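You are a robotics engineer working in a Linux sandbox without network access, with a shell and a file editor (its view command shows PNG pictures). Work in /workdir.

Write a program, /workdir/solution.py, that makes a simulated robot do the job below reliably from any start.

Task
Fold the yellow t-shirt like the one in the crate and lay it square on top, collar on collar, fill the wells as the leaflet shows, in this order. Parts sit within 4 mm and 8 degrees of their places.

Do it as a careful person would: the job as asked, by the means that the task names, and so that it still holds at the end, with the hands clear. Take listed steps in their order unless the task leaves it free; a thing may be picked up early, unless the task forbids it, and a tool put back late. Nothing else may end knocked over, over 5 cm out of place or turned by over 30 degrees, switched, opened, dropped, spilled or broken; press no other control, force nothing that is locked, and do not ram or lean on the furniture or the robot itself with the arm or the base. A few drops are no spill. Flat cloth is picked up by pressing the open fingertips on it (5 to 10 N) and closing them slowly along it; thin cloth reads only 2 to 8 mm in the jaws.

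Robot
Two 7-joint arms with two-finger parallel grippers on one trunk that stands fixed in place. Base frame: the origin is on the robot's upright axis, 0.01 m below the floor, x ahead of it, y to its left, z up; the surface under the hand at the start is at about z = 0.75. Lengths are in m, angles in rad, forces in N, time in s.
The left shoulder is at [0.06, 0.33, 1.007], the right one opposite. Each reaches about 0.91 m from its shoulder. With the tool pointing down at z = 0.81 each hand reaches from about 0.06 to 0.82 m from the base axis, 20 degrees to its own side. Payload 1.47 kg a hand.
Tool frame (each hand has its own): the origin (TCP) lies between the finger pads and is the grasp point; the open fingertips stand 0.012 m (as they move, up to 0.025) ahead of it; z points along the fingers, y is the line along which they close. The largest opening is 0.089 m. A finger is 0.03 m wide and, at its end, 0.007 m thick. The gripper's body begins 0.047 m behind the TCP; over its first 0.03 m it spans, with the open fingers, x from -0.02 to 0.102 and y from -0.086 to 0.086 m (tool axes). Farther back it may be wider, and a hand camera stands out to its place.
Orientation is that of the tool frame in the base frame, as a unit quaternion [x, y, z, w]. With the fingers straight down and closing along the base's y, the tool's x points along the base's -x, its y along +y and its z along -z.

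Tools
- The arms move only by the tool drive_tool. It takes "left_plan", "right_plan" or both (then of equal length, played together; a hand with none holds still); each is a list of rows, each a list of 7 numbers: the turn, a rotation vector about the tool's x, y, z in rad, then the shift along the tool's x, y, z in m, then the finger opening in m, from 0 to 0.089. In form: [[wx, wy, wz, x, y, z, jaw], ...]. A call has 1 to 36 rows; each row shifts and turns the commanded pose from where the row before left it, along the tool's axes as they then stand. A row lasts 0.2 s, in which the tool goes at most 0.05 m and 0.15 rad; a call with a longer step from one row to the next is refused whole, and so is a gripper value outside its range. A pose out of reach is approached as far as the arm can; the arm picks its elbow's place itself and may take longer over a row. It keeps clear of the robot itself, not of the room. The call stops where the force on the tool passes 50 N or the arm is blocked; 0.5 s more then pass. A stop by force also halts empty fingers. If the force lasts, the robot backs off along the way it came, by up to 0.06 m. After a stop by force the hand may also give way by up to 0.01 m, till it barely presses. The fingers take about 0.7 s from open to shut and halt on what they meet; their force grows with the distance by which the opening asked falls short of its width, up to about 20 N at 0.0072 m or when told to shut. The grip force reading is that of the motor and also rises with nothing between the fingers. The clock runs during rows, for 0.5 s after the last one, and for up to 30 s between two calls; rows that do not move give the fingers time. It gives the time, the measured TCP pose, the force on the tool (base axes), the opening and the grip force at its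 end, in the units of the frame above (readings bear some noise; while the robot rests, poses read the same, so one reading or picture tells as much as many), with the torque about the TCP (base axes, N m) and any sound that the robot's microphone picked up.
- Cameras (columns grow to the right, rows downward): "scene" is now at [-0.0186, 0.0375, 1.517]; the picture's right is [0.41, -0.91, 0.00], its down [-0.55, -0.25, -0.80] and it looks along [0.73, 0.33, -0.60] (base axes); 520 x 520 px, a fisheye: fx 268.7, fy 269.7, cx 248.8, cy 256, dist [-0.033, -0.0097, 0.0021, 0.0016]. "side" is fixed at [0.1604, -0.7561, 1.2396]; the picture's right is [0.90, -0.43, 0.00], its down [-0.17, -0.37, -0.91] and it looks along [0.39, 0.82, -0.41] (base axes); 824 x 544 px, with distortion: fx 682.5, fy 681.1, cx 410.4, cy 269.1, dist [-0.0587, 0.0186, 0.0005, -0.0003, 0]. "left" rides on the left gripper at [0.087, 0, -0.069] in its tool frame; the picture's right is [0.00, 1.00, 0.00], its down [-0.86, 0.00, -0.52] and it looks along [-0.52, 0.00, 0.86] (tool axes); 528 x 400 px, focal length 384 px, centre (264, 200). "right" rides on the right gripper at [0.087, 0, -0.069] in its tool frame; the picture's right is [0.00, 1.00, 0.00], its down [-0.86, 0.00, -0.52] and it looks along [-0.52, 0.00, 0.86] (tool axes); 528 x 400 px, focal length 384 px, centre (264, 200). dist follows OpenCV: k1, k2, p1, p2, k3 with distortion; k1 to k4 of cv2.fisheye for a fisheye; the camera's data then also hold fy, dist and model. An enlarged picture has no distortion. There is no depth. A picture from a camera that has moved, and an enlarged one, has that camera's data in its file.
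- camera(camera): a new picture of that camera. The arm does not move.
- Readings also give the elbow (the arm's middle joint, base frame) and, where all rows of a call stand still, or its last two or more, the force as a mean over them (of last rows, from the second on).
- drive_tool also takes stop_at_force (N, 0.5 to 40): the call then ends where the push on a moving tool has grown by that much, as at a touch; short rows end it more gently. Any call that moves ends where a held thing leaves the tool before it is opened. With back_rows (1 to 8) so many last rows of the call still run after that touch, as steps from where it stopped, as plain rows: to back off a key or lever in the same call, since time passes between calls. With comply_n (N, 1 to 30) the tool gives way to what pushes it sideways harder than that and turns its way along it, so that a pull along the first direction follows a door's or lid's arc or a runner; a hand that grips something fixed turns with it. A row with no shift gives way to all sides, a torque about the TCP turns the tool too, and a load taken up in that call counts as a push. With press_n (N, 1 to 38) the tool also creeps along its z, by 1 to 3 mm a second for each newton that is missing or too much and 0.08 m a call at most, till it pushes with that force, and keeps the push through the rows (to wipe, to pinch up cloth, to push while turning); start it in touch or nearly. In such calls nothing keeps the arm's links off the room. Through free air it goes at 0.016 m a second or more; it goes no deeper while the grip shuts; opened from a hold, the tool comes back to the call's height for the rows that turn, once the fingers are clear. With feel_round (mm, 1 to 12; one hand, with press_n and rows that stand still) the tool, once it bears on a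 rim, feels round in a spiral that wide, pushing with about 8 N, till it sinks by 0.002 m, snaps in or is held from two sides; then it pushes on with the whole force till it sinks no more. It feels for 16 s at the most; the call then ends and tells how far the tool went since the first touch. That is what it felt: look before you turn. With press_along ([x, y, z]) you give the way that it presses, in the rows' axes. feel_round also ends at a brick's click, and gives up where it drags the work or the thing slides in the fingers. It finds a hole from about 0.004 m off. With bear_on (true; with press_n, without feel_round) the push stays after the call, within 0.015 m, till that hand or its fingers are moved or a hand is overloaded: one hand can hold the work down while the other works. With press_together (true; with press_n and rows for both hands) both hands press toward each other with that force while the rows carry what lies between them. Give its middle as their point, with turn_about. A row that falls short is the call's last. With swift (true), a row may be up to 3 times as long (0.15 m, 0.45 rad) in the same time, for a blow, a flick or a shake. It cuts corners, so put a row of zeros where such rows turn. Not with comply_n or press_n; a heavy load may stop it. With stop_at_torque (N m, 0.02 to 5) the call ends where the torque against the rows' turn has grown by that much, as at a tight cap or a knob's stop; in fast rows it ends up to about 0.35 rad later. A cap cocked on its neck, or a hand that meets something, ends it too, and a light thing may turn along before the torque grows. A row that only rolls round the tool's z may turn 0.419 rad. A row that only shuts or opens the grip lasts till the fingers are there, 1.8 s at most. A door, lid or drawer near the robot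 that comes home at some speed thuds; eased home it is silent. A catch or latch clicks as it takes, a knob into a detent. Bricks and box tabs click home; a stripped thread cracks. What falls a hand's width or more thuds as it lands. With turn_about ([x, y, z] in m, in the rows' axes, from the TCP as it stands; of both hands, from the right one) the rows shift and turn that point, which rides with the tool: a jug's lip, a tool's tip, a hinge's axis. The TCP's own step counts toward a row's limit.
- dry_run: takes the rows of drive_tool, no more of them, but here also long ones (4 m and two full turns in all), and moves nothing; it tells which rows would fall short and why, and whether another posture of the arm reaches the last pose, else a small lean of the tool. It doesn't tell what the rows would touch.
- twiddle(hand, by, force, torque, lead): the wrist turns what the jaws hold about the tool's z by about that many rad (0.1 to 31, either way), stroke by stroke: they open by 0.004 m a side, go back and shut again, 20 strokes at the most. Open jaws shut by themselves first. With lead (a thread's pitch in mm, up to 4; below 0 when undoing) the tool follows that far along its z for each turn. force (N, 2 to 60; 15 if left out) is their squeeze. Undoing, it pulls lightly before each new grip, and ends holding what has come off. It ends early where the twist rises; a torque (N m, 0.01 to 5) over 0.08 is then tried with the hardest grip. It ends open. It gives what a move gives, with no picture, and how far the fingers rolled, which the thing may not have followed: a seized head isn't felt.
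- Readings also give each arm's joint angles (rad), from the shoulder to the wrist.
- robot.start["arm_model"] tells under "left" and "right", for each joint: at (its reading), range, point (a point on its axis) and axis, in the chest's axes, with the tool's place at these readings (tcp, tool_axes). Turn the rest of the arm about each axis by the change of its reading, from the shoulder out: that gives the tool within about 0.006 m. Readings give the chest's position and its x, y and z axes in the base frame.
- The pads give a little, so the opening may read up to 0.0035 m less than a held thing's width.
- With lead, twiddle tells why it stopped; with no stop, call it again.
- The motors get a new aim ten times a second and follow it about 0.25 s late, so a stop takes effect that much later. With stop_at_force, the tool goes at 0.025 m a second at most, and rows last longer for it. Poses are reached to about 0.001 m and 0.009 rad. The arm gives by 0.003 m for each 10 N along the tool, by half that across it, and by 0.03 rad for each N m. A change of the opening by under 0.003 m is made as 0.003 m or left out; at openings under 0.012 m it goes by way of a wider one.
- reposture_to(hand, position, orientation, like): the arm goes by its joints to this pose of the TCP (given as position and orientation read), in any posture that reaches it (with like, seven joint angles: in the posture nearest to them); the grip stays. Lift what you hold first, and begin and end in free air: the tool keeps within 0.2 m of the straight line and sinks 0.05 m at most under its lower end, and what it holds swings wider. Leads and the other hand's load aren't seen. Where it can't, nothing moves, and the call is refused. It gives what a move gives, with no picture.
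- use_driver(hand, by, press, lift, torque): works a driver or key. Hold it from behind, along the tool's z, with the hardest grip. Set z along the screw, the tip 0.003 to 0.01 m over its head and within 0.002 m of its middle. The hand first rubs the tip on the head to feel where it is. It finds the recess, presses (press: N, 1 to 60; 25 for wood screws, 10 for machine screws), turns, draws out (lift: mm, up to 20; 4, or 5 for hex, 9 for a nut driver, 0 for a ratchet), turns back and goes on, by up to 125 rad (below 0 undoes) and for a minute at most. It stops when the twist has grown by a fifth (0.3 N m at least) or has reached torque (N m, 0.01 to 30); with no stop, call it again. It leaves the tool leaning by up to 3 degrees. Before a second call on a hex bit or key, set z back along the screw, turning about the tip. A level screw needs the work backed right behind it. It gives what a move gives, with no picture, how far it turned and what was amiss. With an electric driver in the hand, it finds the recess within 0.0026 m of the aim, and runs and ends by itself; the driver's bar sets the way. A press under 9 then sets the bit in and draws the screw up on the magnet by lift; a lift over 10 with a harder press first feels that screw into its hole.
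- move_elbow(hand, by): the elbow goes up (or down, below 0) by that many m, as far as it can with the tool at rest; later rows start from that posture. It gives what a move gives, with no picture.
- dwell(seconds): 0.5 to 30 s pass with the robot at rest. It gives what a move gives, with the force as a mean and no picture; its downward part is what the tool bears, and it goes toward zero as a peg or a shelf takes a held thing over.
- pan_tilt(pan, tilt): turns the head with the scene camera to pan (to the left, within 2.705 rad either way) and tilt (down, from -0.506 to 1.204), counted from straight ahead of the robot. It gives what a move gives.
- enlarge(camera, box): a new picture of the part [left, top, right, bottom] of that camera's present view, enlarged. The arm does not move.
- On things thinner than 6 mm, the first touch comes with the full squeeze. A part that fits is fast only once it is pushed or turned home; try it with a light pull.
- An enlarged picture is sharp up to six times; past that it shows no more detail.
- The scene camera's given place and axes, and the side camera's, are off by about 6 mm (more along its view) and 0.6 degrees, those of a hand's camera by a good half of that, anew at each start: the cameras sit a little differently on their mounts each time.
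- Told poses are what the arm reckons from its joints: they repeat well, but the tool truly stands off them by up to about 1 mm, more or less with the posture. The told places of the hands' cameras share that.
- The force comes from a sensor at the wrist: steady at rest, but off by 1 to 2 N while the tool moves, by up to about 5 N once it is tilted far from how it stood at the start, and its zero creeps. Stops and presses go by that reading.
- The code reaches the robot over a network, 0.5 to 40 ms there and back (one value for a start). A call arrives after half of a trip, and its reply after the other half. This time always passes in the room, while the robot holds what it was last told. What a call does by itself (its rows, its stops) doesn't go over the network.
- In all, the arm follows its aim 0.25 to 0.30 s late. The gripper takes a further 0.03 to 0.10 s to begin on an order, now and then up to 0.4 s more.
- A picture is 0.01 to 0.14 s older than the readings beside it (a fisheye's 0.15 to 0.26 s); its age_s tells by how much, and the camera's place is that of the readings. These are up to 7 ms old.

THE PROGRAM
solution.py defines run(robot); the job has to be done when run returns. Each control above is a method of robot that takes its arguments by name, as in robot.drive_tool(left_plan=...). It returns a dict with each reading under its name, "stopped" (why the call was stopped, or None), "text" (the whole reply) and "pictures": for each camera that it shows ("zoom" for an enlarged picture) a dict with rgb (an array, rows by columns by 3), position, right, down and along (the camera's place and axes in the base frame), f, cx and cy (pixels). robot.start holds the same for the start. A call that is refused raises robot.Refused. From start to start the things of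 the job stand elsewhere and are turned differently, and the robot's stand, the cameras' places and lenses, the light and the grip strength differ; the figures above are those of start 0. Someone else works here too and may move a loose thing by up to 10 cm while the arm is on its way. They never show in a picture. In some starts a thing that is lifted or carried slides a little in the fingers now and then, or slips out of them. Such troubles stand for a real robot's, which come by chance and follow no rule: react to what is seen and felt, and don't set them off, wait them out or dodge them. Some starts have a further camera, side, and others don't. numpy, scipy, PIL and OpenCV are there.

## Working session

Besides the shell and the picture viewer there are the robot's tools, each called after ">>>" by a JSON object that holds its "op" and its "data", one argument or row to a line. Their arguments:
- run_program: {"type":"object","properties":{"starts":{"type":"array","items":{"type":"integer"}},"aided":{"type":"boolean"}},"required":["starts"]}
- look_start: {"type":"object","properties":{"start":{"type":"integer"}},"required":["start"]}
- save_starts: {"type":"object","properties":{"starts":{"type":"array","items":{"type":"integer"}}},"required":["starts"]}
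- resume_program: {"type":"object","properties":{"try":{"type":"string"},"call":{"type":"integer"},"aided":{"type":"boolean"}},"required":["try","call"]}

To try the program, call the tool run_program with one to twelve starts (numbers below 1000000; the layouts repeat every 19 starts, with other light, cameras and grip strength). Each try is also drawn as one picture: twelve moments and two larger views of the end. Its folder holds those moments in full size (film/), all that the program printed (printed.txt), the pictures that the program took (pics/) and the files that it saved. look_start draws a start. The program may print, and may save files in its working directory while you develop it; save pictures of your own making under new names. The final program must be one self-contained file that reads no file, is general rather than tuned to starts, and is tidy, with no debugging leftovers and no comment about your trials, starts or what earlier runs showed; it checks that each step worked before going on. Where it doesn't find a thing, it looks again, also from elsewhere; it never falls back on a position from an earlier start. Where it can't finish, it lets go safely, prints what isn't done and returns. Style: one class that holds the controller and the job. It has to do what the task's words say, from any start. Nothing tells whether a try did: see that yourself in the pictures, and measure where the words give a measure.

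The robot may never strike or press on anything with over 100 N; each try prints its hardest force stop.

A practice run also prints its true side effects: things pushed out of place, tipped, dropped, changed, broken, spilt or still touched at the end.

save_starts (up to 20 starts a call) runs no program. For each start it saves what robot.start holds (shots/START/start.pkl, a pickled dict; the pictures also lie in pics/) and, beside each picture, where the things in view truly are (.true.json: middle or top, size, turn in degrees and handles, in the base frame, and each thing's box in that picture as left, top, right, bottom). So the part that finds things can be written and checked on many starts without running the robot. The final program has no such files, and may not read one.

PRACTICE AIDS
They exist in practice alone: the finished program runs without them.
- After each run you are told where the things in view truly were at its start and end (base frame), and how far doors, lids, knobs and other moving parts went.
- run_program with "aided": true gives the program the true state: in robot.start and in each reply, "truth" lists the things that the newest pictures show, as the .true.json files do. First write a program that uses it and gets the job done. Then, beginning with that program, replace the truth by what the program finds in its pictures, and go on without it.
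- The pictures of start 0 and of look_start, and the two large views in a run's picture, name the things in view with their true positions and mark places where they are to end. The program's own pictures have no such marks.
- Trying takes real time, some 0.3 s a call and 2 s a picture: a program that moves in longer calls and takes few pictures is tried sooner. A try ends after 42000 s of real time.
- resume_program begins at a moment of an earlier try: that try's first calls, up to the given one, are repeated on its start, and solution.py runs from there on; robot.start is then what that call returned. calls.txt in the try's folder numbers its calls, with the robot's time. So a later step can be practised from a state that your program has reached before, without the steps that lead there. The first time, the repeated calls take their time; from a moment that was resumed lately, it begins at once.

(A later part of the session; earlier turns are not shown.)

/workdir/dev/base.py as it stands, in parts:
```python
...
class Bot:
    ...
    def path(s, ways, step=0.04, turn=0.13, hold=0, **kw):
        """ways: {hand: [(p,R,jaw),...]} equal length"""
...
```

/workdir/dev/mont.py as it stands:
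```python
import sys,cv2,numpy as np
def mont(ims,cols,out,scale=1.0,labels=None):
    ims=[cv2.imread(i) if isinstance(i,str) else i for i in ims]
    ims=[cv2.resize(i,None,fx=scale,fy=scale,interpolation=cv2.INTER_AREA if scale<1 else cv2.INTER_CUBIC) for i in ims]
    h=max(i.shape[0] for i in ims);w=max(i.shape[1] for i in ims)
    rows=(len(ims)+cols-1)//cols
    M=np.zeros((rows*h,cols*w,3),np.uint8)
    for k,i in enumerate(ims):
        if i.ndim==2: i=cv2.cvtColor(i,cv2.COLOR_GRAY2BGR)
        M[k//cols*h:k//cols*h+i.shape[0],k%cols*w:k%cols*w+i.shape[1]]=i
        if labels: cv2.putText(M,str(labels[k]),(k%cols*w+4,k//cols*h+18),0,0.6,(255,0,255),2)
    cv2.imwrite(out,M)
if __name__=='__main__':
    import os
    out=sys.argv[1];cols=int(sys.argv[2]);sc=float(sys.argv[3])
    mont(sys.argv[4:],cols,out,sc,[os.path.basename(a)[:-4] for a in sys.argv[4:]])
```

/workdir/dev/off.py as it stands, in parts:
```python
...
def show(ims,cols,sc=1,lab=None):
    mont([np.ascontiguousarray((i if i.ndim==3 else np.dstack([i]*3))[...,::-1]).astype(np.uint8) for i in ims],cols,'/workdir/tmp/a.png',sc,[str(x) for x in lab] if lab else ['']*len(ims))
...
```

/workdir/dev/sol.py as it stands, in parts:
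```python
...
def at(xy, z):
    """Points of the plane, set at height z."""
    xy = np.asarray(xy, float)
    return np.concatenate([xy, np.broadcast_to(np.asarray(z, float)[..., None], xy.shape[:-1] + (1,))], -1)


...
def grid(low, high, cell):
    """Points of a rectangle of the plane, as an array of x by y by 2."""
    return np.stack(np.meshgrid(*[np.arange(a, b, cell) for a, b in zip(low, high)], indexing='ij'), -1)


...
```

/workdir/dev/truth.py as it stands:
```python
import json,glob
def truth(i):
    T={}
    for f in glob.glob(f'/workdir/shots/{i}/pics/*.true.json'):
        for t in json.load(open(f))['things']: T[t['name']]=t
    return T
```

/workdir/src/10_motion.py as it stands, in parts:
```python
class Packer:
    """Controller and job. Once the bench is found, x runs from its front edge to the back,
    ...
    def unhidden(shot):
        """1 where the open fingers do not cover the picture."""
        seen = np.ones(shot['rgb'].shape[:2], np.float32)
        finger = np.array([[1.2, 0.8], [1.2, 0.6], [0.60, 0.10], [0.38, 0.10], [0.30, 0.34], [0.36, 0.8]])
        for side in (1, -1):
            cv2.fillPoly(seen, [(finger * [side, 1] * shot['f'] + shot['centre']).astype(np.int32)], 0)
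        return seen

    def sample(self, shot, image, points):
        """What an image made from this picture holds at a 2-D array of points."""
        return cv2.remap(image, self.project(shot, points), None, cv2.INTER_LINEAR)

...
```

```bash
cd /workdir && for s in 216 217 222; do echo == $s; grep -v -e ' top [a-z]' -e grip runs/022_start$s/log.txt | cut -c1-220; done
cat > dev/cm.py <<'E'
import sys,glob;sys.path.insert(0,'/workdir/dev')
from off import *
def load(f):
    b=Packer(Fake);b.__dict__.update(pickle.load(open(f,'rb')));return b
def ortho(b,low=(-0.06,-0.3),high=(0.6,0.72),cell=0.002,z=0.004,keys=True,S=None):
    XY=grid(low,high,cell);tot=0;cnt=0
    for s in S or b.shots:
        w=b.sample(s,cv2.distanceTransform(np.pad(b.unhidden(s)[1:-1,1:-1],1).astype(np.uint8),cv2.DIST_L2,3),at(XY,z))**6
        tot=tot+w[...,None]*b.sample(s,s['rgb'],at(XY,z));cnt=cnt+w
    im=np.ascontiguousarray((tot/np.maximum(cnt,1e-9)[...,None]).astype(np.uint8))
    if keys and hasattr(b,'keys'):
        for k,c in zip(b.keys,[(255,0,0),(255,0,255),(0,0,255),(0,255,255),(255,255,255)]):
            i=((k[:2]-low)/cell).astype(int);cv2.circle(im,(int(i[1]),int(i[0])),3,c,-1)
    return np.ascontiguousarray(im[::-1,::-1])
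if __name__=='__main__':
    run,starts,pat,cols=sys.argv[1],sys.argv[2].split(','),sys.argv[3],int(sys.argv[4]);cell=float(sys.argv[5]) if len(sys.argv)>5 else 0.003
    box=[float(x) for x in sys.argv[6].split(',')] if len(sys.argv)>6 else (-0.06,-0.2,0.58,0.72)
    if starts==['all']: starts=[d.split('start')[-1] for d in sorted(glob.glob(f'/workdir/runs/{run}_start*'))]
    ims=[];lab=[]
    for s in starts:
      for p in pat.split(','):
        p,*ix=p.split(':')
        F=sorted(glob.glob(f'/workdir/runs/{run}_start{s}/[oc][0-9][0-9]_{p}.*'),key=lambda f:f.split('/')[-1][1:3])
        if ix: F=[F[int(i)] if -len(F)<=int(i)<len(F) else None for i in ix]
        for f in F:
            W,H=int((box[3]-box[1])/cell),int((box[2]-box[0])/cell)
            im=np.zeros((H,W,3),np.uint8) if f is None else ortho(load(f),box[:2],box[2:],cell,z=0.04 if 'end' in f else 0.004) if f.endswith('pkl') else cv2.imread(f)[120:440,30:490,::-1]
            ims.append(cv2.resize(im,(W,H)));lab.append(s+' '+(f.split('/')[-1][:-4] if f else ''))
    show(ims,cols,1,lab)
E
python dev/cm.py 022 all obs:1:2 6 0.0033
```

```text
== 216
[0] {'over': 0.025, 'feed': 0.09, 'order': 0, 'stroke': 0}
[105] TRUE obs 2min [[204, 432, 4], [240, 471, 1], [265, 407, 0], [294, 584, 6], [310, 470, 1]] 0.2 top 0.0793
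[108] touch left [ 0.0008 -0.0003  0.0085] 2.5
[110] pinch {'left': ([0.283, 0.58], [-0.26, 0.0], 0.0025)}
[116] lead [([0.0, -0.002, -0.002], 0.0025)]
[118] lead [([0.004, 0.002, 0.004], 0.0025)]
[127] TRUE obs 4min [[228, 311, 9], [265, 184, 4], [141, 175, 6], [214, 667, 14], [184, 403, 16]] 0.41 top 0.0463
[132] touch left [ 0.0003 -0.0009  0.0033] 1.4
[134] touch right [0.0003 0.0007 0.0028] 1.4
[136] pinch {'left': ([0.224, 0.676], [-0.06, 0.0], 0.0028), 'right': ([0.147, 0.18], [-0.34, 0.0], 0.0025)}
[138] lead [([-0.001, -0.0, -0.001], 0.0028), ([0.001, -0.001, -0.002], 0.0025)]
[141] lead [([0.001, -0.001, 0.0], 0.0028), ([0.0, 0.002, 0.0], 0.0025)]
[141] span 0.5118
[143] lead [([-0.0, 0.001, -0.0], 0.0028), ([0.001, -0.002, 0.0], 0.0025)]
[146] lead [([0.0, 0.003, 0.0], 0.0028), ([0.001, 0.001, -0.001], 0.0025)]
[152] touch left [0.0014 0.0007 0.0022] 1.2
[156] slide 3.6 [ 0.0002 -0.0002  0.001 ]
[156] TRUE slide 10min [[220, 497, 10], [264, 152, 7], [-41, 98, -135], [15, 519, -162], [-25, 264, -221]] 0.54 top 0.0153
[160] slide 5.5 [-0.0008 -0.0006  0.0005]
[160] TRUE slide 10min [[414, 498, 9], [439, 145, 2], [54, 98, 23], [31, 534, 9], [-26, 271, 1]] 0.9 top 0.0243
[168] TRUE obs 10min [[414, 497, 10], [439, 145, 2], [54, 98, 23], [31, 534, 9], [-26, 271, 1]] 0.9 top 0.0243
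[168] FIT [0.4401 0.3244 0.0877] 0.0082 0.045
== 217
[0] {'over': 0.05, 'feed': 0.09, 'order': 1, 'stroke': 0}
[138] TRUE obs 2min [[182, 427, 4], [216, 468, 0], [244, 405, 0], [266, 584, 6], [286, 470, 0]] 0.2 top 0.0786
[142] touch left [ 0.0016 -0.0003  0.0078] 1.4
[144] pinch {'left': ([0.254, 0.578], [-0.15, 0.0], 0.0021)}
[151] lead [([0.001, 0.0, -0.0], 0.0021)]
[153] lead [([0.001, -0.001, 0.0], 0.0021)]
[161] TRUE obs 5min [[265, 304, 17], [334, 143, 0], [125, 157, 14], [205, 648, 7], [224, 389, 16]] 0.42 top 0.0456
[166] touch left [ 0.0005 -0.0001  0.0033] 1.9
[167] touch right [ 0.0004 -0.0002  0.0034] 1.5
[169] pinch {'left': ([0.215, 0.654], [0.07, 0.0], 0.0032), 'right': ([0.126, 0.165], [-0.54, 0.0], 0.0036)}
[173] lead [([-0.002, 0.003, -0.001], 0.0032), ([0.0, 0.004, -0.001], 0.0036)]
[175] lead [([0.001, -0.009, 0.001], 0.0036), ([-0.0, 0.009, 0.0], 0.0036)]
[175] span 0.4966
[177] lead [([-0.001, 0.001, -0.002], 0.0032), ([0.0, -0.002, 0.0], 0.0036)]
[181] lead [([0.002, -0.0, 0.0], 0.0032), ([0.002, -0.0, -0.001], 0.0036)]
[187] touch left [-0.0003  0.0012 -0.0007] 0.6
[190] slide 3.8 [ 0.0015 -0.0001  0.0014]
[190] TRUE slide 11min [[-34, 90, -740], [-72, 108, -724], [11, 91, -650], [-76, 110, -735], [21, 142, -732]] 0.13 top -0.6234
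[195] slide 5.9 [-0.0014 -0.0008 -0.0009]
[195] TRUE slide 11min [[-34, 90, -740], [-72, 108, -724], [11, 91, -650], [-76, 110, -735], [21, 142, -732]] 0.13 top -0.6234
Traceback (most recent call last):
  File "solution.py", line 1096, in run
    _run(robot)
    ~~~~^^^^^^^
  File "solution.py", line 1081, in run
    b.observe((0.24, y)); frame, body, top = b.fit_shirt(); b.note('FIT', frame, body, top)
    ~~~~~~~~~^^^^^^^^^^^
  File "solution.py", line 1067, in observe
    P = super().observe(*a, **k); self.count += 1
  File "solution.py", line 805, in observe
    self.cloth = self.cloth_in(self.shots, self.bench, 0.005)
                 ~~~~~~~~~~~~~^^^^^^^^^^^^^^^^^^^^^^^^^^^^^^^
  File "solution.py", line 798, in cloth_in
    raise RuntimeError('the shirt is nowhere in sight')
RuntimeError: the shirt is nowhere in sight
== 222
[0] {'over': 0.025, 'feed': 0.12, 'order': 0, 'stroke': 0}
[138] TRUE obs 2min [[179, 407, 5], [214, 447, 2], [240, 382, 1], [269, 559, 7], [285, 445, 2]] 0.21 top 0.0802
[141] touch left [ 0.0003 -0.0014  0.0083] 0.7
[142] pinch {'left': ([0.256, 0.554], [-0.18, 0.0], 0.0024)}
[149] lead [([-0.002, -0.001, -0.002], 0.0024)]
[151] lead [([0.0, 0.0, 0.001], 0.0024)]
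[157] TRUE obs 5min [[135, 327, 14], [286, 201, 3], [161, 225, 4], [208, 676, 13], [266, 433, 20]] 0.37 top 0.0472
[162] touch left [0.0012 0.0008 0.0036] 1.4
[164] touch right [0.0003 0.0008 0.0031] 1.5
[165] pinch {'left': ([0.215, 0.684], [0.07, 0.0], 0.0027), 'right': ([0.309, 0.202], [0.09, 0.4], 0.0032)}
[169] lead [([0.002, -0.001, -0.002], 0.0027), ([-0.0, 0.002, -0.003], 0.0032)]
[172] lead [([0.0, 0.0, -0.0], 0.0027), ([0.0, -0.001, -0.0], 0.0032)]
[172] span 0.5157
[174] lead [([0.0, -0.001, 0.0], 0.0027), ([-0.001, 0.0, -0.0], 0.0032)]
[177] lead [([0.001, -0.001, -0.001], 0.0027), ([0.0, -0.0, -0.0], 0.0032)]
[182] touch left [-0.0009  0.      0.0028] 1.3
[186] slide 3.7 [ 0.0005 -0.0001  0.0007]
[186] TRUE slide 11min [[29, 247, 10], [0, 90, -178], [194, 203, 10], [4, 544, -185], [80, 462, 2]] 0.36 top 0.0232
[190] slide 5.5 [-0.0022  0.0007  0.0007]
[190] TRUE slide 11min [[170, 254, 1], [26, 98, 4], [406, 199, 9], [12, 525, 6], [288, 451, 2]] 0.71 top 0.0552
[199] TRUE obs 12min [[170, 254, 1], [26, 98, 4], [404, 201, 9], [12, 525, 6], [288, 451, 2]] 0.71 top 0.0552
[199] FIT [0.3757 0.3637 0.2075] 0.0782 0.0566
```

View /workdir/tmp/a.png

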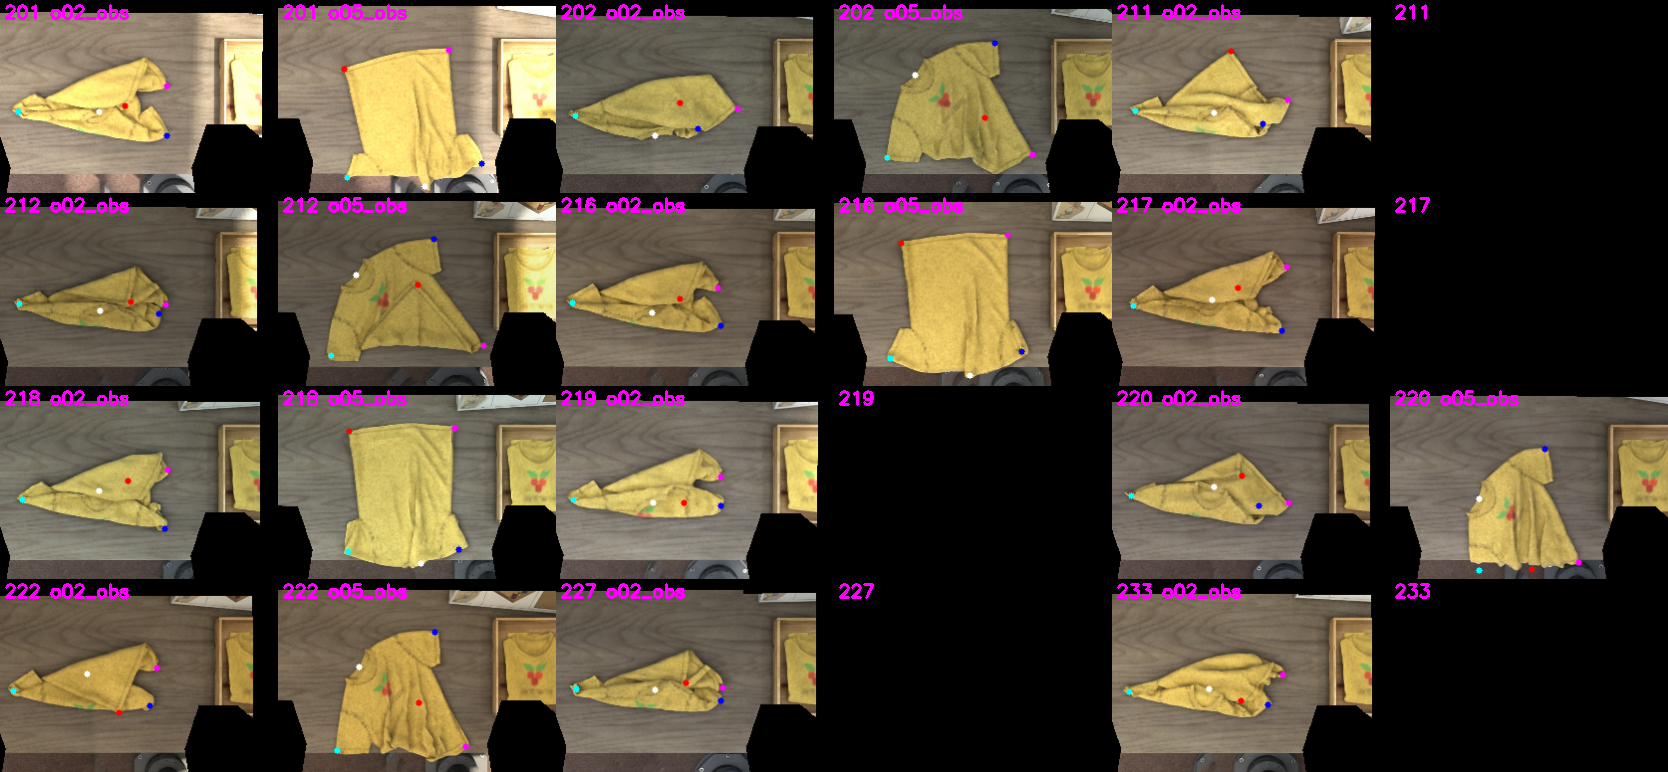

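```bash
cd /workdir && cat dev/lib2.py dev/lib3.py; sed -n 1,60p dev/e11.py | head -70; grep -n "def " dev/base.py
```

```text
TPL = np.array([[-0.16, 0], [0.16, 0], [0.258, 0.365], [-0.258, 0.365], [0, 0.455]])
def rot(a): return np.array([[np.cos(a), -np.sin(a)], [np.sin(a), np.cos(a)]])
def rigid(A, B):
    a, b = A - A.mean(0), B - B.mean(0)
    Q = rot(np.arctan2((a[:, 0] * b[:, 1] - a[:, 1] * b[:, 0]).sum(), (a * b).sum()))
    return lambda p: (np.array(p) - A.mean(0)) @ Q.T + B.mean(0)
def keys(b, t):
    return np.array([b.uv(c) - [0, max(0, b.zt - c[2])] for c in t['own_corners'] + [t['neck']]])
def move(b, g, d, w, q, top=None, stroke=None, end=0.01, h='left', force=5):
    if not b.nips({h: (g, d)}, w, 1, force=force):
        b.let_go([h]); return False
    top = 0.42 * np.linalg.norm(q - g) if top is None else top; y = b.yaws[h]
    pts = [(g + (q - g) * f, end + top * z) for f, z in [(0.04, 0.25), (0.18, 0.65), (0.5, 1), (0.82, 0.65), (1, 0)]]
    b.path({h: [b.tcp(b.W(*x), z, y, h=h) for x, z in pts]}, step=0.049); b.st(h)
    if stroke is None:
        b.let_go([h])
    else:
        b.path({h: [(*b.tcp(b.W(*q), 0.008, y, 0.02, h), 0.02), b.tcp(b.W(*q), 0.007, y, 0.02, h), b.tcp(b.W(*(q + stroke)), 0.007, y, 0.02, h), b.tcp(b.W(*(q + stroke)), 0.09, y, 0.02, h)]}, step=0.03)
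    return True

def lay(b, e, d, y, pre, L=0.56, h='left'):
    b.path({h: pre + [b.tcp(b.W(*(e - L * d)), L + 0.02, y, h=h), b.tcp(b.W(*(e - 0.57 * L * d)), 0.52 * L, y, h=h), b.tcp(b.W(*(e - 0.08 * d)), 0.04, y, h=h), b.tcp(b.W(*e), 0.012, y, h=h)]}, step=0.1, turn=0.3, swift=True); b.st(h)
    b.let_go([h])
def first(b, robot, e, al, dy):
    b.truth = robot.start['truth']; t = b.shirt()
    m = np.array(t['centre'][:2]); c = np.array(t['own_corners'][3][:2])
    a = ang(c - m) - np.arctan2(145, -10)
    b.home('right', [0.4, -0.35, 1.1], tool(0, 0.3))
    b.home('left', [0.5, 0.35, 1.15], tool(0, 0.54))
    b.last = robot.pan_tilt(pan=0.6, tilt=0.8)
    g = m + rot(a) @ [-0.012, 0.135]; yaw = wrap(a)
    b.nips({'left': (b.uv(g), [np.cos(a - b.a), -np.sin(a - b.a)])}, 0.06, 1)
    lay(b, np.array(e), np.array([-np.cos(al), np.sin(al)]), b.a + al + dy, [b.tcp(g, 0.1, yaw)])
def safe(p): return np.array([np.clip(p[0], 0.03, 0.8), np.clip(p[1], 0.012, 0.5)])
HS = ('left', 'right')
def first2(b, robot, e, al, dy, sgn):
    b.truth = robot.start['truth']; t = b.shirt()
    m = np.array(t['centre'][:2]); c = np.array(t['own_corners'][3][:2])
    a = ang(c - m) - np.arctan2(145, -10)
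    b.home('right', [0.4, -0.35, 1.1], tool(0, 0.3))
    b.home('left', [0.5, 0.35, 1.15], tool(0, 0.54))
    b.last = robot.pan_tilt(pan=0.5, tilt=0.8)
    g = m + rot(a) @ [-0.012, 0.135]; yaw = wrap(a)
    b.nips({'left': (b.uv(g), [np.cos(a - b.a), -np.sin(a - b.a)])}, 0.06, 1)
    d = np.array([np.cos(al), -np.sin(al)]); y = b.a + al + dy + sgn * np.pi; e = np.array(e)
    q = b.W(0.35, 0.08)
    b.path({'left': [b.tcp(g, 0.1, yaw), b.tcp((g + q) / 2, 0.45, yaw + 0.3 * (y - yaw)), b.tcp(q, 0.58, yaw + 0.65 * (y - yaw)), b.tcp(b.W(*(e - 0.56 * d)), 0.58, y)]}, step=0.049, turn=0.148, hold=4)
    b.pic('scene')
    lay(b, e, d, y, [])
    b.path({'left': [b.tcp(b.W(*e), 0.25, y / 2), b.tcp(b.W(0.4, 0.2), 0.4, 0.0)]}, step=0.14, turn=0.44, swift=True)
def pair(b, c, span, z, ys, lean=0.0, ax=(1, 0)):
    return {h: b.tcp(b.W(*(np.array(c) + s * span / 2 * np.array(ax))), z, ys[h], h=h, lean=lean) for h, s in zip(HS, (1, -1))}
def both(b, L, **kw):
    r = b.path({h: [x[h] for x in L] for h in HS}, **kw)
    b.log('err', [np.round(b.pose(h)[0] - L[-1][h][0], 3) for h in HS], [b.last[h + '_wrist_force'] for h in HS], [b.last[h + '_grip_width'] for h in HS])
def turn_to(b, G, ys, z=0.12):
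    b.path({h: [(*b.tcp(b.W(*G[h]), z, ys[h], h=h), 0.05)] for h in G}, step=0.12, turn=0.4, swift=True)
def nips2(b, G, ys, w=0.05, force=5, z=0.0):
    P = {h: b.tcp(b.W(*G[h]), z, ys[h], w, h) for h in G}; up = lambda z: np.array([0, 0, z])
    b.log('nips', G, ys)
    turn_to(b, G, ys)
    b.path({h: [(P[h][0] + up(0.018), P[h][1], w)] for h in G})
    for h in G: b.go(h, P[h][0] - up(0.004), stop_at_force=3, step=0.005)
    Q = {h: b.pose(h)[0] - up((force - b.last[h + '_wrist_force'][2]) * 0.0003) for h in G}
    for h in G: b.st(h)
    b.path({h: [(Q[h], None, w), (Q[h] + up(b.tip(0) - b.tip(w)), None, 0.0)] for h in G})
    for h in G: b.st(h)
def away(b):
    b.path({'right': [([0.42, -0.3, 1.05], tool(0, 0.2))], 'left': [b.tcp(b.W(0.35, 0.2), 0.4, b.a)]}, step=0.12, turn=0.4, swift=True)
def press(b, g, q, w=0.085, force=4, dyaw=0.0, h='left', y=None):
    y = b.a if y is None else y; turn_to(b, {h: g}, {h: y}); lean = 0.0
    def at(p, yy, z):
        R = tool(yy, lean); return b.W(*p, z + 0.015 * np.sin(lean)) - R.apply([0, 0, b.tip(w)]), R, w
    while lean < 1 and max(b.wrist_d(h, *at(g, y, 0)[:2]), b.wrist_d(h, *at(q, y + dyaw, 0)[:2])) > 0.63: lean += 0.04
    b.go(h, *at(g, y, 0.025)); b.go(h, at(g, y, -0.004)[0], stop_at_force=3, step=0.005); b.st(h)
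    z = b.pose(h)[0][2] - at(g, y, 0)[0][2] - (force - b.last[h + '_wrist_force'][2]) * 0.0003
    b.go(h, *at(g, y, z)); b.st(h)
    def finish(step=0.015):
        b.path({h: [at(q, y + dyaw, z)]}, step=step, turn=0.08); b.st(h)
        b.go(h, *at(q, y + dyaw, 0.08))
    return finish
def edge_nip(b, h, g, y, w, force, lo, hi):
    up = lambda z: np.array([0, 0, z]); P = b.tcp(b.W(*g), 0, y, w, h)
    b.go(h, P[0] + up(0.02), P[1], w); b.go(h, P[0] - up(0.004), stop_at_force=2, step=0.005)
    z = b.pose(h)[0][2] - P[0][2] + b.last[h + '_wrist_force'][2] * 0.0003; z0 = z; z -= force * 0.0003
    for n in range(4):
        b.path({h: [(P[0] + up(z), None, w), (P[0] + up(z + b.tip(0) - b.tip(w)), None, 0.0), (P[0] + up(z + 0.012), None, 0.0)]})
        x = b.last[h + '_grip_width']; b.log('EDGE', h, round(z0, 4), round(z, 4), x)
        if lo < x < hi: return True
        z += 0.0012 if x > hi else -0.0008
        b.path({h: [(P[0] + up(0.015), None, w), (P[0] + up(0.035), None, w)]})
    return False
def run(robot):
    b = Bot(robot); b.frame()
    k = [5, 8, 12, 43, 15, 16, 18, 24, 27, 31, 34, 35].index(b.start)
    first2(b, robot, [0.66, 0.21], 0.05, 0.15, -1)
    C = keys(b, b.observe('s1')); uc = 0.31
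    (gl, dl), (gr, dr) = b.corner(C[3], 0.008), b.corner(C[2], 0.008)
    ys = dict(left=b.yaw_close(dl), right=b.yaw_close(dr))
    nips2(b, dict(left=safe(gl), right=safe(gr)), ys)
    y2 = dict(left=b.a, right=b.a)
    both(b, [pair(b, (gl + gr) / 2, min(0.44, np.linalg.norm(gl - gr)), 0.1, ys, ax=unit(gl - gr)), pair(b, (uc, 0.2), 0.43, 0.43, y2)], step=0.049)
    both(b, [pair(b, (uc, 0.2), 0.53, 0.43, y2)], stop_at_force=3)
    sp = np.linalg.norm(np.subtract(*[b.pose(h)[0] + b.pose(h)[1].apply([0, 0, 0.024]) for h in HS])) - 0.015; b.log('span', sp)
    vh = 0.41
    if k % 2:
        both(b, [pair(b, (uc, 0.12), sp, 0.42, y2, 0.8)])
        both(b, [pair(b, (uc, vh), sp, 0.40, y2, 0.8), pair(b, (uc, vh - 0.04), sp, 0.29, y2, 0.8), pair(b, (uc, vh - 0.12), sp, 0.18, y2, 0.6), pair(b, (uc, vh - 0.2), sp, 0.08, y2, 0.4), pair(b, (uc, vh - 0.27), sp, 0.03, y2, 0.3), pair(b, (uc, vh - 0.28), sp, 0.012, y2, 0.3)], step=0.148, turn=0.44, swift=True)
    else:
        both(b, [pair(b, (uc, vh), sp, 0.40, y2)], hold=3)
        both(b, [pair(b, (uc, vh - 0.01), sp, 0.36, y2), pair(b, (uc, vh - 0.19), sp, 0.18, y2, 0.4), pair(b, (uc, vh - 0.32), sp, 0.05, y2, 0.4), pair(b, (uc, vh - 0.355), sp, 0.012, y2, 0.3)], step=0.049)
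    b.let_go(HS); away(b)
    C = keys(b, b.observe('s2', (uc, 0.25))); f = rigid(TPL[:4], C[:4])
    if np.linalg.norm(f(TPL[:4]) - C[:4], axis=1).max() > 0.05: return
    g = f([0, [0.11, 0.18][(k // 2) % 2]]); D = 0.03 - f([0, 0.47])[1]
    if D > 0.02:
        slide(b, g, g + [0, D])
        C = keys(b, b.observe('s3', (uc, 0.25))); f = rigid(TPL[:4], C[:4])
    up = f([0, 1]) - f([0, 0]); ex = f([1, 0]) - f([0, 0])
    yn = (C[4] - f([0, 0])) @ up; b.log('yn', yn)
    y3 = dict(left=b.a + 1.57, right=b.a - 1.57)
    x = [0.0, 0.09, 0.13][k % 3]; yt = 0.465 - 0.43 * (x - 0.062) if x else 0.455; yg = yn + 0.455 - yt
    hs = HS if x else ['left']; G = {h: safe(f([s * x, yg + 0.004])) for h, s in zip(hs, (-1, 1))}; turn_to(b, G, y3)
    for h in hs: edge_nip(b, h, G[h], y3[h], 0.04, [0, 3][k // 6], 0.0006, 0.0036)
    L = [pair(b, f([0, yg + (yt - 0.012 - yg) * s]), 2 * x + 0.005, z, y3, ax=-ex) for s, z in [(0.1, 0.04), (0.5, 0.07), (0.9, 0.04), (1.0, 0.01)]]
    b.path({h: [p[h] for p in L] for h in hs}, step=0.03)
    b.let_go(hs); away(b)
    C = keys(b, b.observe('s4', (uc, 0.25))); f = rigid(TPL[[0, 1, 4]], C[[0, 1, 4]])
    if np.linalg.norm(f(TPL) - C, axis=1).max() > 0.05: return
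    def side(sgn, x):
        move(b, safe(f([sgn * (x[0] - 0.004), x[1]])), f([-sgn, 0]) - f([0, 0]), 0.05, safe(f([sgn * (0.222 - x[0]), x[1]])), None, None, end=0.014)
    up = f([0, 1]) - f([0, 0]); ex = f([1, 0]) - f([0, 0]); Q = (b.P - f([0, 0])) @ np.array([ex, up]).T
    for sgn in (1, -1):
        side(sgn, (np.max(sgn * Q[abs(Q[:, 1] - 0.07) < 0.01, 0]) - 0.005, 0.07))
        p = Q[np.argmax(sgn * Q[:, 0])]; side(sgn, (abs(p[0]) - 0.01, p[1] - 0.005))
    C = keys(b, b.observe('f1', (uc, 0.25)))
    Q = (b.P - f([0, 0])) @ np.array([ex, up]).T; x = 0.088; Q[:, 0] -= (x0 := (C[4] - f([0, 0])) @ ex)
    yt = np.mean([Q[abs(Q[:, 0] - s * x) < 0.005, 1].max() for s in (1, -1)]) - 0.012
    nips2(b, dict(left=safe(f([x0 - x, yt])), right=safe(f([x0 + x, yt]))), y3, 0.06)
    c = f([x0, yt]); c1 = c + [-0.06, -0.17]; top = [0.07, 0.13][(k // 3) % 2]; D = 0.44
    both(b, [pair(b, c, 2 * x, 0.03, y3, ax=-ex), pair(b, c1, 2 * x, 0.04, y3)] + [pair(b, c1 + [0.02 * s, D * s], 2 * x, z, y3) for s, z in [(0.08, 0.7 * top), (0.3, top), (0.75, top), (0.93, 0.06), (1, 0.02)]], step=0.04)
    b.pic('scene'); b.let_go(HS); away(b)
    b.observe('f2', (uc, 0.25))
    v0, v1 = np.percentile(b.P[:, 1], [1, 99]); G = {}
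    if abs(v1 - v0 - 0.245) > 0.06: return
    for h, v in zip(HS, (v0 + 0.025, v1 - 0.055)):
        G[h] = np.array([b.P[abs(b.P[:, 1] - v) < 0.01, 0].min() + 0.008, v])
    y4 = dict(left=b.a, right=b.a)
    nips2(b, G, y4, 0.06)
    c = (G['left'] + G['right']) / 2; ax = unit(G['left'] - G['right']); sp = np.linalg.norm(G['left'] - G['right']); e = np.array([-0.135 - 0.1075 + 0.02, 0.29 - 0.015])
    both(b, [pair(b, c + [0.01, 0], sp, 0.08, y4, ax=ax), pair(b, (0.05, e[1]), sp, 0.12, y4, ax=(0, -1)), pair(b, e + [0.05, 0], sp, 0.09, y4, ax=(0, -1)), pair(b, e, sp, 0.045, y4, ax=(0, -1))], step=0.03)
    b.pic('scene'); b.let_go(HS); away(b)
6:def tool(yaw=0.0, lean=0.0, lean_dir=None):
12:    def __init__(s, robot):
15:    def pose(s, h):
17:    def log(s, *a):
19:    def st(s, h='left'):
22:    def path(s, ways, step=0.04, turn=0.13, hold=0, **kw):
50:    def go(s, h, p=None, R=None, j=None, **kw):
52:    def pic(s, c):
56:    def shirt(s):
62:    def pinch(s, h, xy, R, zt, opening=0.04, press=7, z0=0.04):
69:    def az(s, h, p):
71:    def home(s, h, p, R):
74:    def wrist_d(s, h, p, R):
78:    def reach(s, h, p, yaw, lean=0.0):
81:    def top(s, h, xy, z=1.3, yaw=0.0):
85:    def things(s):
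87:    def frame(s):
100:    def W(s, u, v, z=None):
103:    def tip(s, w):
105:    def tcp(s, xy, z, yaw, w=0.0, h='left', lean=0.0):
111:    def nip(s, xy, yaw, w=0.05, h='left', z0=0.02, extra=0.001, lift=0.02):
119:    def views(s, xy, name, n=3):
134:    def outline(s, pic):
138:    def observe(s, name, uv=(0.4, 0.27)):
143:        def at(z):
155:    def uv(s, p):
158:    def height(s, uv, r=0.02):
160:    def yaw_close(s, d):
163:    def drag(s, g, d, pts, w=0.05, step=0.04):
172:    def grip_pose(s, h, xy, yaw, w=0.05):
184:    def nips(s, G, w=0.05, rows=2, force=6):
200:    def let_go(s, hs, w=0.03):
202:    def corner(s, e, inset=0.018):
206:    def park(s):
208:def wrap(a, per=np.pi):
210:def ang(v):
212:def unit(v):
```

View /workdir/runs/022_start217/film.png

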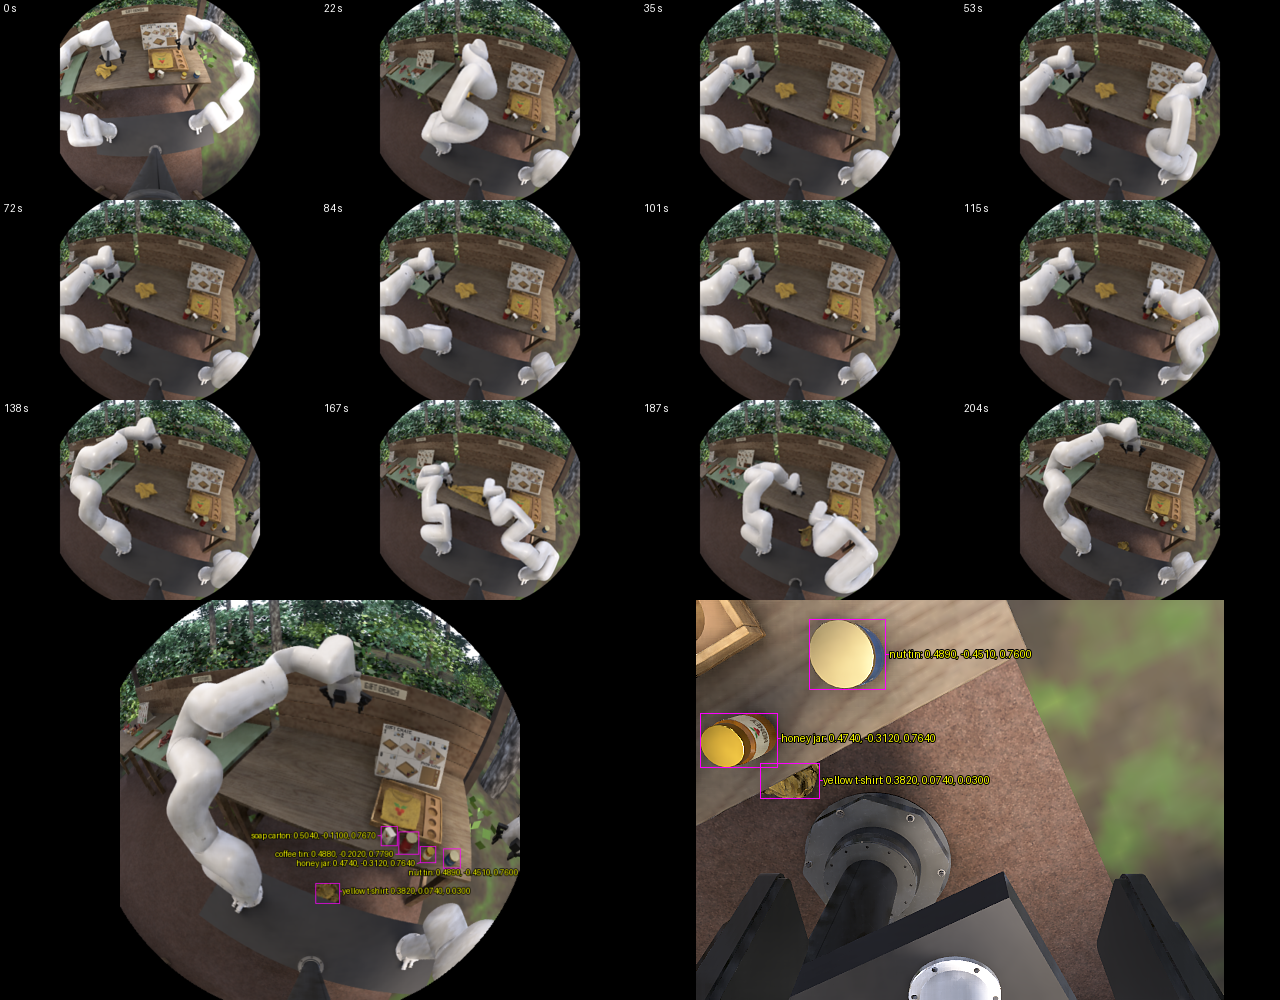

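```bash
cd /workdir && sed -n 14,50p dev/e12.py; for s in $(ls -d runs/014_*); do echo $s; grep -e EDGE -e yn -e LAM $s/log.txt | cut -c1-120; done; cat dev/show.py; ls runs/014_start43
```

```text
    both(b, [pair(b, (uc, vh), sp, 0.40, y2)], hold=3)
    both(b, [pair(b, (uc, vh - 0.01), sp, 0.36, y2), pair(b, (uc, vh - 0.19), sp, 0.18, y2, 0.4), pair(b, (uc, vh - 0.32), sp, 0.05, y2, 0.4), pair(b, (uc, vh - 0.355), sp, 0.012, y2, 0.3)], step=0.049)
    b.let_go(HS); away(b)
    C = keys(b, b.observe('s2', (uc, 0.25))); f = rigid(TPL[:4], C[:4])
    if np.linalg.norm(f(TPL[:4]) - C[:4], axis=1).max() > 0.05: return
    up = f([0, 1]) - f([0, 0]); yn = (C[4] - f([0, 0])) @ up
    g = f([0, 0.09]); D = 0.025 - f([0, 0.47])[1]
    fin = press(b, g, g + [0, D], force=7)
    turn_to(b, dict(right=(0.1, 0.0)), dict(right=1.3), 0.25)
    if k % 3 < 2:
        g = f([0, yn + [0.02, -0.03][k % 3]]); press(b, g, np.array([g[0], -0.06]), h='right', force=[1.5, 3][k // 6], y=b.a + np.pi)(0.025)
    else:
        g = f([0.075, yn + 0.035]); y = b.a + 1.57; turn_to(b, dict(right=g), dict(right=y))
        edge_nip(b, 'right', g, y, 0.035, 2, 0.0006, 0.0052)
        b.path({'right': [b.tcp(b.W(g[0], v), z, y, h='right') for v, z in [(0.04, 0.05), (0, 0.06), (-0.04, 0.02)]]}); b.let_go(['right'])
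    b.pic('scene')
    turn_to(b, dict(right=(0.1, 0.0)), dict(right=1.0), 0.25); fin(); away(b)
    C = keys(b, b.observe('s4', (uc, 0.25))); f = rigid(TPL[[0, 1, 4]], C[[0, 1, 4]])
    if np.linalg.norm(f(TPL) - C, axis=1).max() > 0.05: return
    def side(sgn, x):
        move(b, safe(f([sgn * (x[0] - 0.004), x[1]])), f([-sgn, 0]) - f([0, 0]), 0.05, safe(f([sgn * (0.222 - x[0]), x[1]])), None, None, end=0.014)
    up = f([0, 1]) - f([0, 0]); ex = f([1, 0]) - f([0, 0]); Q = (b.P - f([0, 0])) @ np.array([ex, up]).T
    for sgn in (1, -1):
        side(sgn, (np.max(sgn * Q[abs(Q[:, 1] - 0.07) < 0.01, 0]) - 0.005, 0.07))
        p = Q[np.argmax(sgn * Q[:, 0])]; side(sgn, (abs(p[0]) - 0.01, p[1] - 0.005))
    C = keys(b, b.observe('f1', (uc, 0.25)))
    Q = (b.P - f([0, 0])) @ np.array([ex, up]).T; x = 0.088; Q[:, 0] -= (x0 := (C[4] - f([0, 0])) @ ex)
    yt = np.mean([Q[abs(Q[:, 0] - s * x) < 0.005, 1].max() for s in (1, -1)]) - 0.012
    nips2(b, dict(left=safe(f([x0 - x, yt])), right=safe(f([x0 + x, yt]))), y3, 0.06)
    c = f([x0, yt]); c1 = c + [-0.06, -0.17]; top = [0.07, 0.13][(k // 3) % 2]; D = 0.44
    both(b, [pair(b, c, 2 * x, 0.03, y3, ax=-ex), pair(b, c1, 2 * x, 0.04, y3)] + [pair(b, c1 + [0.02 * s, D * s], 2 * x, z, y3) for s, z in [(0.08, 0.7 * top), (0.3, top), (0.75, top), (0.93, 0.06), (1, 0.02)]], step=0.04)
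    b.pic('scene'); b.let_go(HS); away(b)
    b.observe('f2', (uc, 0.25))
    v0, v1 = np.percentile(b.P[:, 1], [1, 99]); G = {}
    if abs(v1 - v0 - 0.245) > 0.06: return
    for h, v in zip(HS, (v0 + 0.025, v1 - 0.055)):
        G[h] = np.array([b.P[abs(b.P[:, 1] - v) < 0.01, 0].min() + 0.008, v])
runs/014_start12
[516|81.6] EDGE right 0.003 0.0024 0.0
[545|84.5] EDGE right 0.003 0.0016 0.0019
runs/014_start15
runs/014_start16
[548|82.6] EDGE right 0.007 0.0064 0.0032
runs/014_start18
runs/014_start24
runs/014_start27
[493|80.3] EDGE right 0.2513 0.2507 0.0348
[503|81.7] EDGE right 0.2513 0.2519 0.0348
[523|84.2] EDGE right 0.2513 0.2531 0.0348
[537|86.2] EDGE right 0.2513 0.2543 0.0348
runs/014_start31
runs/014_start34
runs/014_start35
[502|81.5] EDGE right 0.1086 0.108 0.0
[530|84.3] EDGE right 0.1086 0.1072 0.0
[553|86.9] EDGE right 0.1086 0.1064 0.0347
[576|89.7] EDGE right 0.1086 0.1076 0.0
runs/014_start43
runs/014_start5
runs/014_start8
import sys,os;sys.path.insert(0,'/workdir/dev')
from cam import *;from mont import mont
def view(f,res=0.002,marks=True,v0=-0.03,v1=0.47,k=0):
    if not os.path.exists(f): return np.zeros((10,10,3),np.uint8)
    d=pickle.load(open(f,'rb'));o=d['o']+0.4*np.array([-np.sin(d['a']),0])
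    x1,y1=o[0]+v1,o[1]+0.8
    im,_=ortho(d['pics'][k],d['zt']+0.005,o[0]+v0,x1,o[1]+0.02,y1,res);im=im[:,:,::-1].copy()
    t=d.get('truth')
    if t and marks:
        for p,n in zip(t['own_corners']+[t['neck']],['H0','H1','S0','S1','N']):
            q=(int((y1-p[1])/res),int((x1-p[0])/res))
            cv2.circle(im,q,3,(255,0,0),-1);cv2.putText(im,'%s:%d'%(n,(p[2]-d['zt'])*1000),(q[0]+3,q[1]),0,0.35,(255,0,0),1)
        cv2.putText(im,'%.2f'%t['lies_open'],(im.shape[1]-40,14),0,0.5,(255,255,255),1)
    return im
if __name__=='__main__':
    run=sys.argv[1];starts=sys.argv[2].split(',');names=sys.argv[3].split(',');cols=int(sys.argv[4]);res=float(sys.argv[5]);v1=float(sys.argv[6]) if len(sys.argv)>6 else 0.47
    mont([view(f'/workdir/runs/{run}_start{s}/{n}.pkl',res,v1=v1) for s in starts for n in names],cols,'/workdir/tmp/a.png',1,[f'{s} {n}' for s in starts for n in names])
calls.txt
f1.pkl
film
film.png
log.txt
pics
printed.txt
s1.pkl
s2.pkl
s4.pkl
solution.py
```

```bash
cd /workdir && cat > tmp/v.py <<'E'
import sys;sys.path.insert(0,'/workdir/dev')
from cm import *
ims=[];lab=[]
for s in [5, 8, 12, 43, 15, 16, 18, 24, 27, 31, 34, 35]:
  for n in ('s2','s4'):
    try:
        b,S,K=old(f'runs/014_start{s}/{n}.pkl');b.keys=K;ims.append(ortho(b,(-0.06,-0.02),(0.58,0.66),0.0026,S=S))
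    except Exception as e: ims.append(ims[0]*0)
    lab.append(f'{s} {n}')
show(ims,6,1,lab)
E
python tmp/v.py
```

```text
(no output)
```

View /workdir/tmp/a.png

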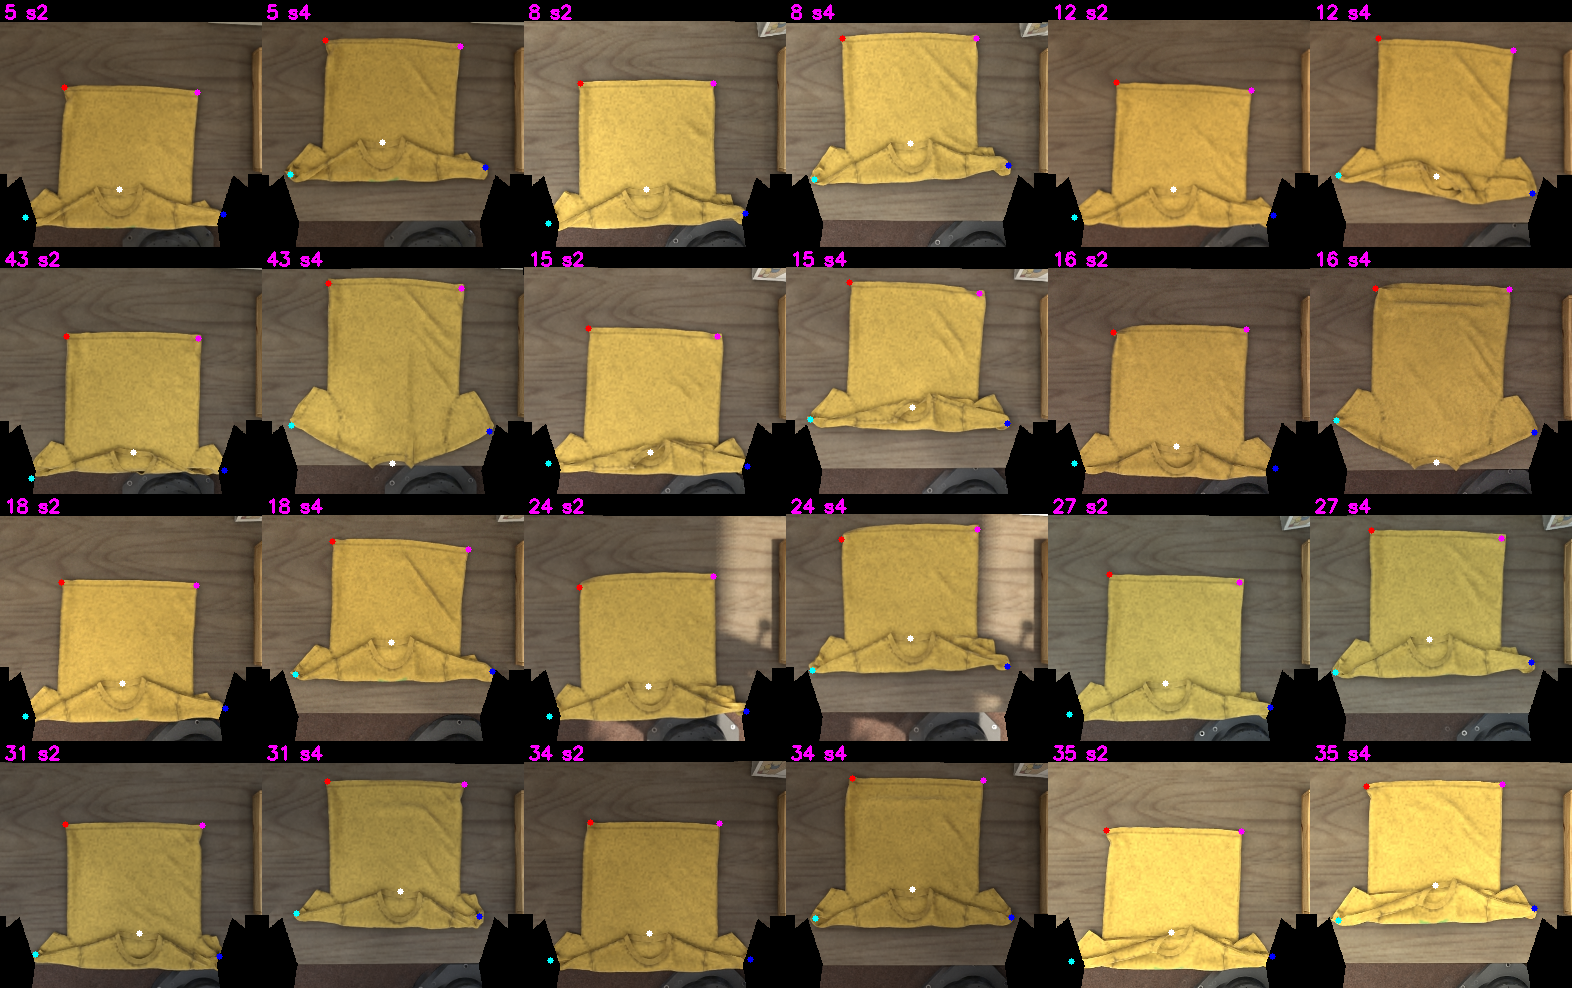

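```bash
cd /workdir && cat > tmp/v.py <<'E'
import sys;sys.path.insert(0,'/workdir/dev')
from cm import *
ims=[];lab=[]
for r in ('013','014'):
  for s in [5, 8, 12, 43, 15, 16, 18, 24, 27, 31, 34, 35]:
    b,S,K=old(f'runs/{r}_start{s}/s1.pkl');b.keys=K;ims.append(ortho(b,(0.04,0.08),(0.44,0.72),0.0024,S=S))
    lab.append(f'{s} {r}')
for d in sorted(glob.glob('runs/022_*')):
    ims.append(ortho(load(d+'/o02_obs.pkl'),(0.04,0.08),(0.44,0.72),0.0024));lab.append(d[-3:])
show(ims,6,1,lab)
E
python tmp/v.py; sed -n 100,110p dev/base.py; sed -n 172,200p dev/base.py; python - <<'E'
import pickle
d=pickle.load(open('/workdir/shots/0/start.pkl','rb'));print(d['arm_model']['left']['range'])
E
```

```text
    def W(s, u, v, z=None):
        p = s.o + u * s.eu + v * s.ev
        return p if z is None else np.array([*p, s.zt + z])
    def tip(s, w):
        return 0.012 + np.sqrt(0.055**2 - (w / 2 - 0.009)**2) - 0.042
    def tcp(s, xy, z, yaw, w=0.0, h='left', lean=0.0):
        """pose that puts the lowest fingertip point at height z over the table"""
        xy = np.array(xy, float); d = xy - SH[h][:2]; xy -= unit(d) * max(0, np.linalg.norm(d) - 0.845)
        R = s.reach(h, [*(xy - 0.01 * unit(d)), s.zt + max(z, 0.04) + 0.024], yaw, lean)
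        low = abs(R.apply([0.015, 0, 0])[2]) + abs(R.apply([0, w / 2 + 0.004, 0])[2])
        return np.array([*xy, s.zt + z + low]) - R.apply([0, 0, s.tip(w)]), R
    def grip_pose(s, h, xy, yaw, w=0.05):
        """lean only about the closing axis; deviate in yaw if need be"""
        best = None
        for dy in np.arange(-1.6, 1.61, 0.1):
            y = s.az(h, xy) + wrap(yaw + dy - s.az(h, xy))
            for lean in np.arange(0, 1.01, 0.05):
                R = tool(y, lean); p = np.array([*xy, s.zt + 0.015 * np.sin(lean)]) - R.apply([0, 0, s.tip(w)])
                if max(s.wrist_d(h, p, R), s.wrist_d(h, p + [0, 0, 0.06], R)) < 0.632:
                    c = abs(dy) + 1.5 * lean
                    if best is None or c < best[0]: best = c, p, R, y, lean
                    break
        return best and best[1:]
    def nips(s, G, w=0.05, rows=2, force=6):
        """G: {hand:(uv, closing dir)}"""
        P = {h: s.grip_pose(h, s.W(*g), s.yaw_close(d), w) for h, (g, d) in G.items()}
        s.log('nips', {h: (np.round(G[h][0], 3), P[h] and np.round(P[h][2:], 2)) for h in G})
        if not all(P.values()): return False
        up = lambda z: np.array([0, 0, z])
        hs = {h: s.height(G[h][0]) if hasattr(s, 'h') else 0.03 for h in G}
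        s.path({h: [(P[h][0] + up(0.07), P[h][1], w), (P[h][0] + up(0.008 + 0.3 * hs[h]),)] for h in G})
        for h in G:
            s.go(h, P[h][0] - up(0.004), stop_at_force=3, step=0.005)
        Q = {h: s.pose(h)[0] - up(max(0, force - s.last[h + '_wrist_force'][2]) * 0.0003) for h in G}
        for h in G: s.st(h)
        s.path({h: [(Q[h], None, w)] + [(Q[h] + up(s.tip(x) - s.tip(w)), None, x) for x in np.linspace(w, 0, rows + 1)[1:]] for h in G})
        for h in G: s.st(h)
        s.yaws = {**getattr(s, 'yaws', {}), **{h: P[h][2] for h in G}}
        return all(s.last[h + '_grip_width'] > 0.0008 for h in G)
    def let_go(s, hs, w=0.03):
[[-3.05433, 3.05433], [-2.02458, 2.05949], [-3.05433, 3.05433], [-0.05236, 3.15905], [-3.05433, 3.05433], [-1.65806, 3.10669], [-3.05433, 3.05433]]
```

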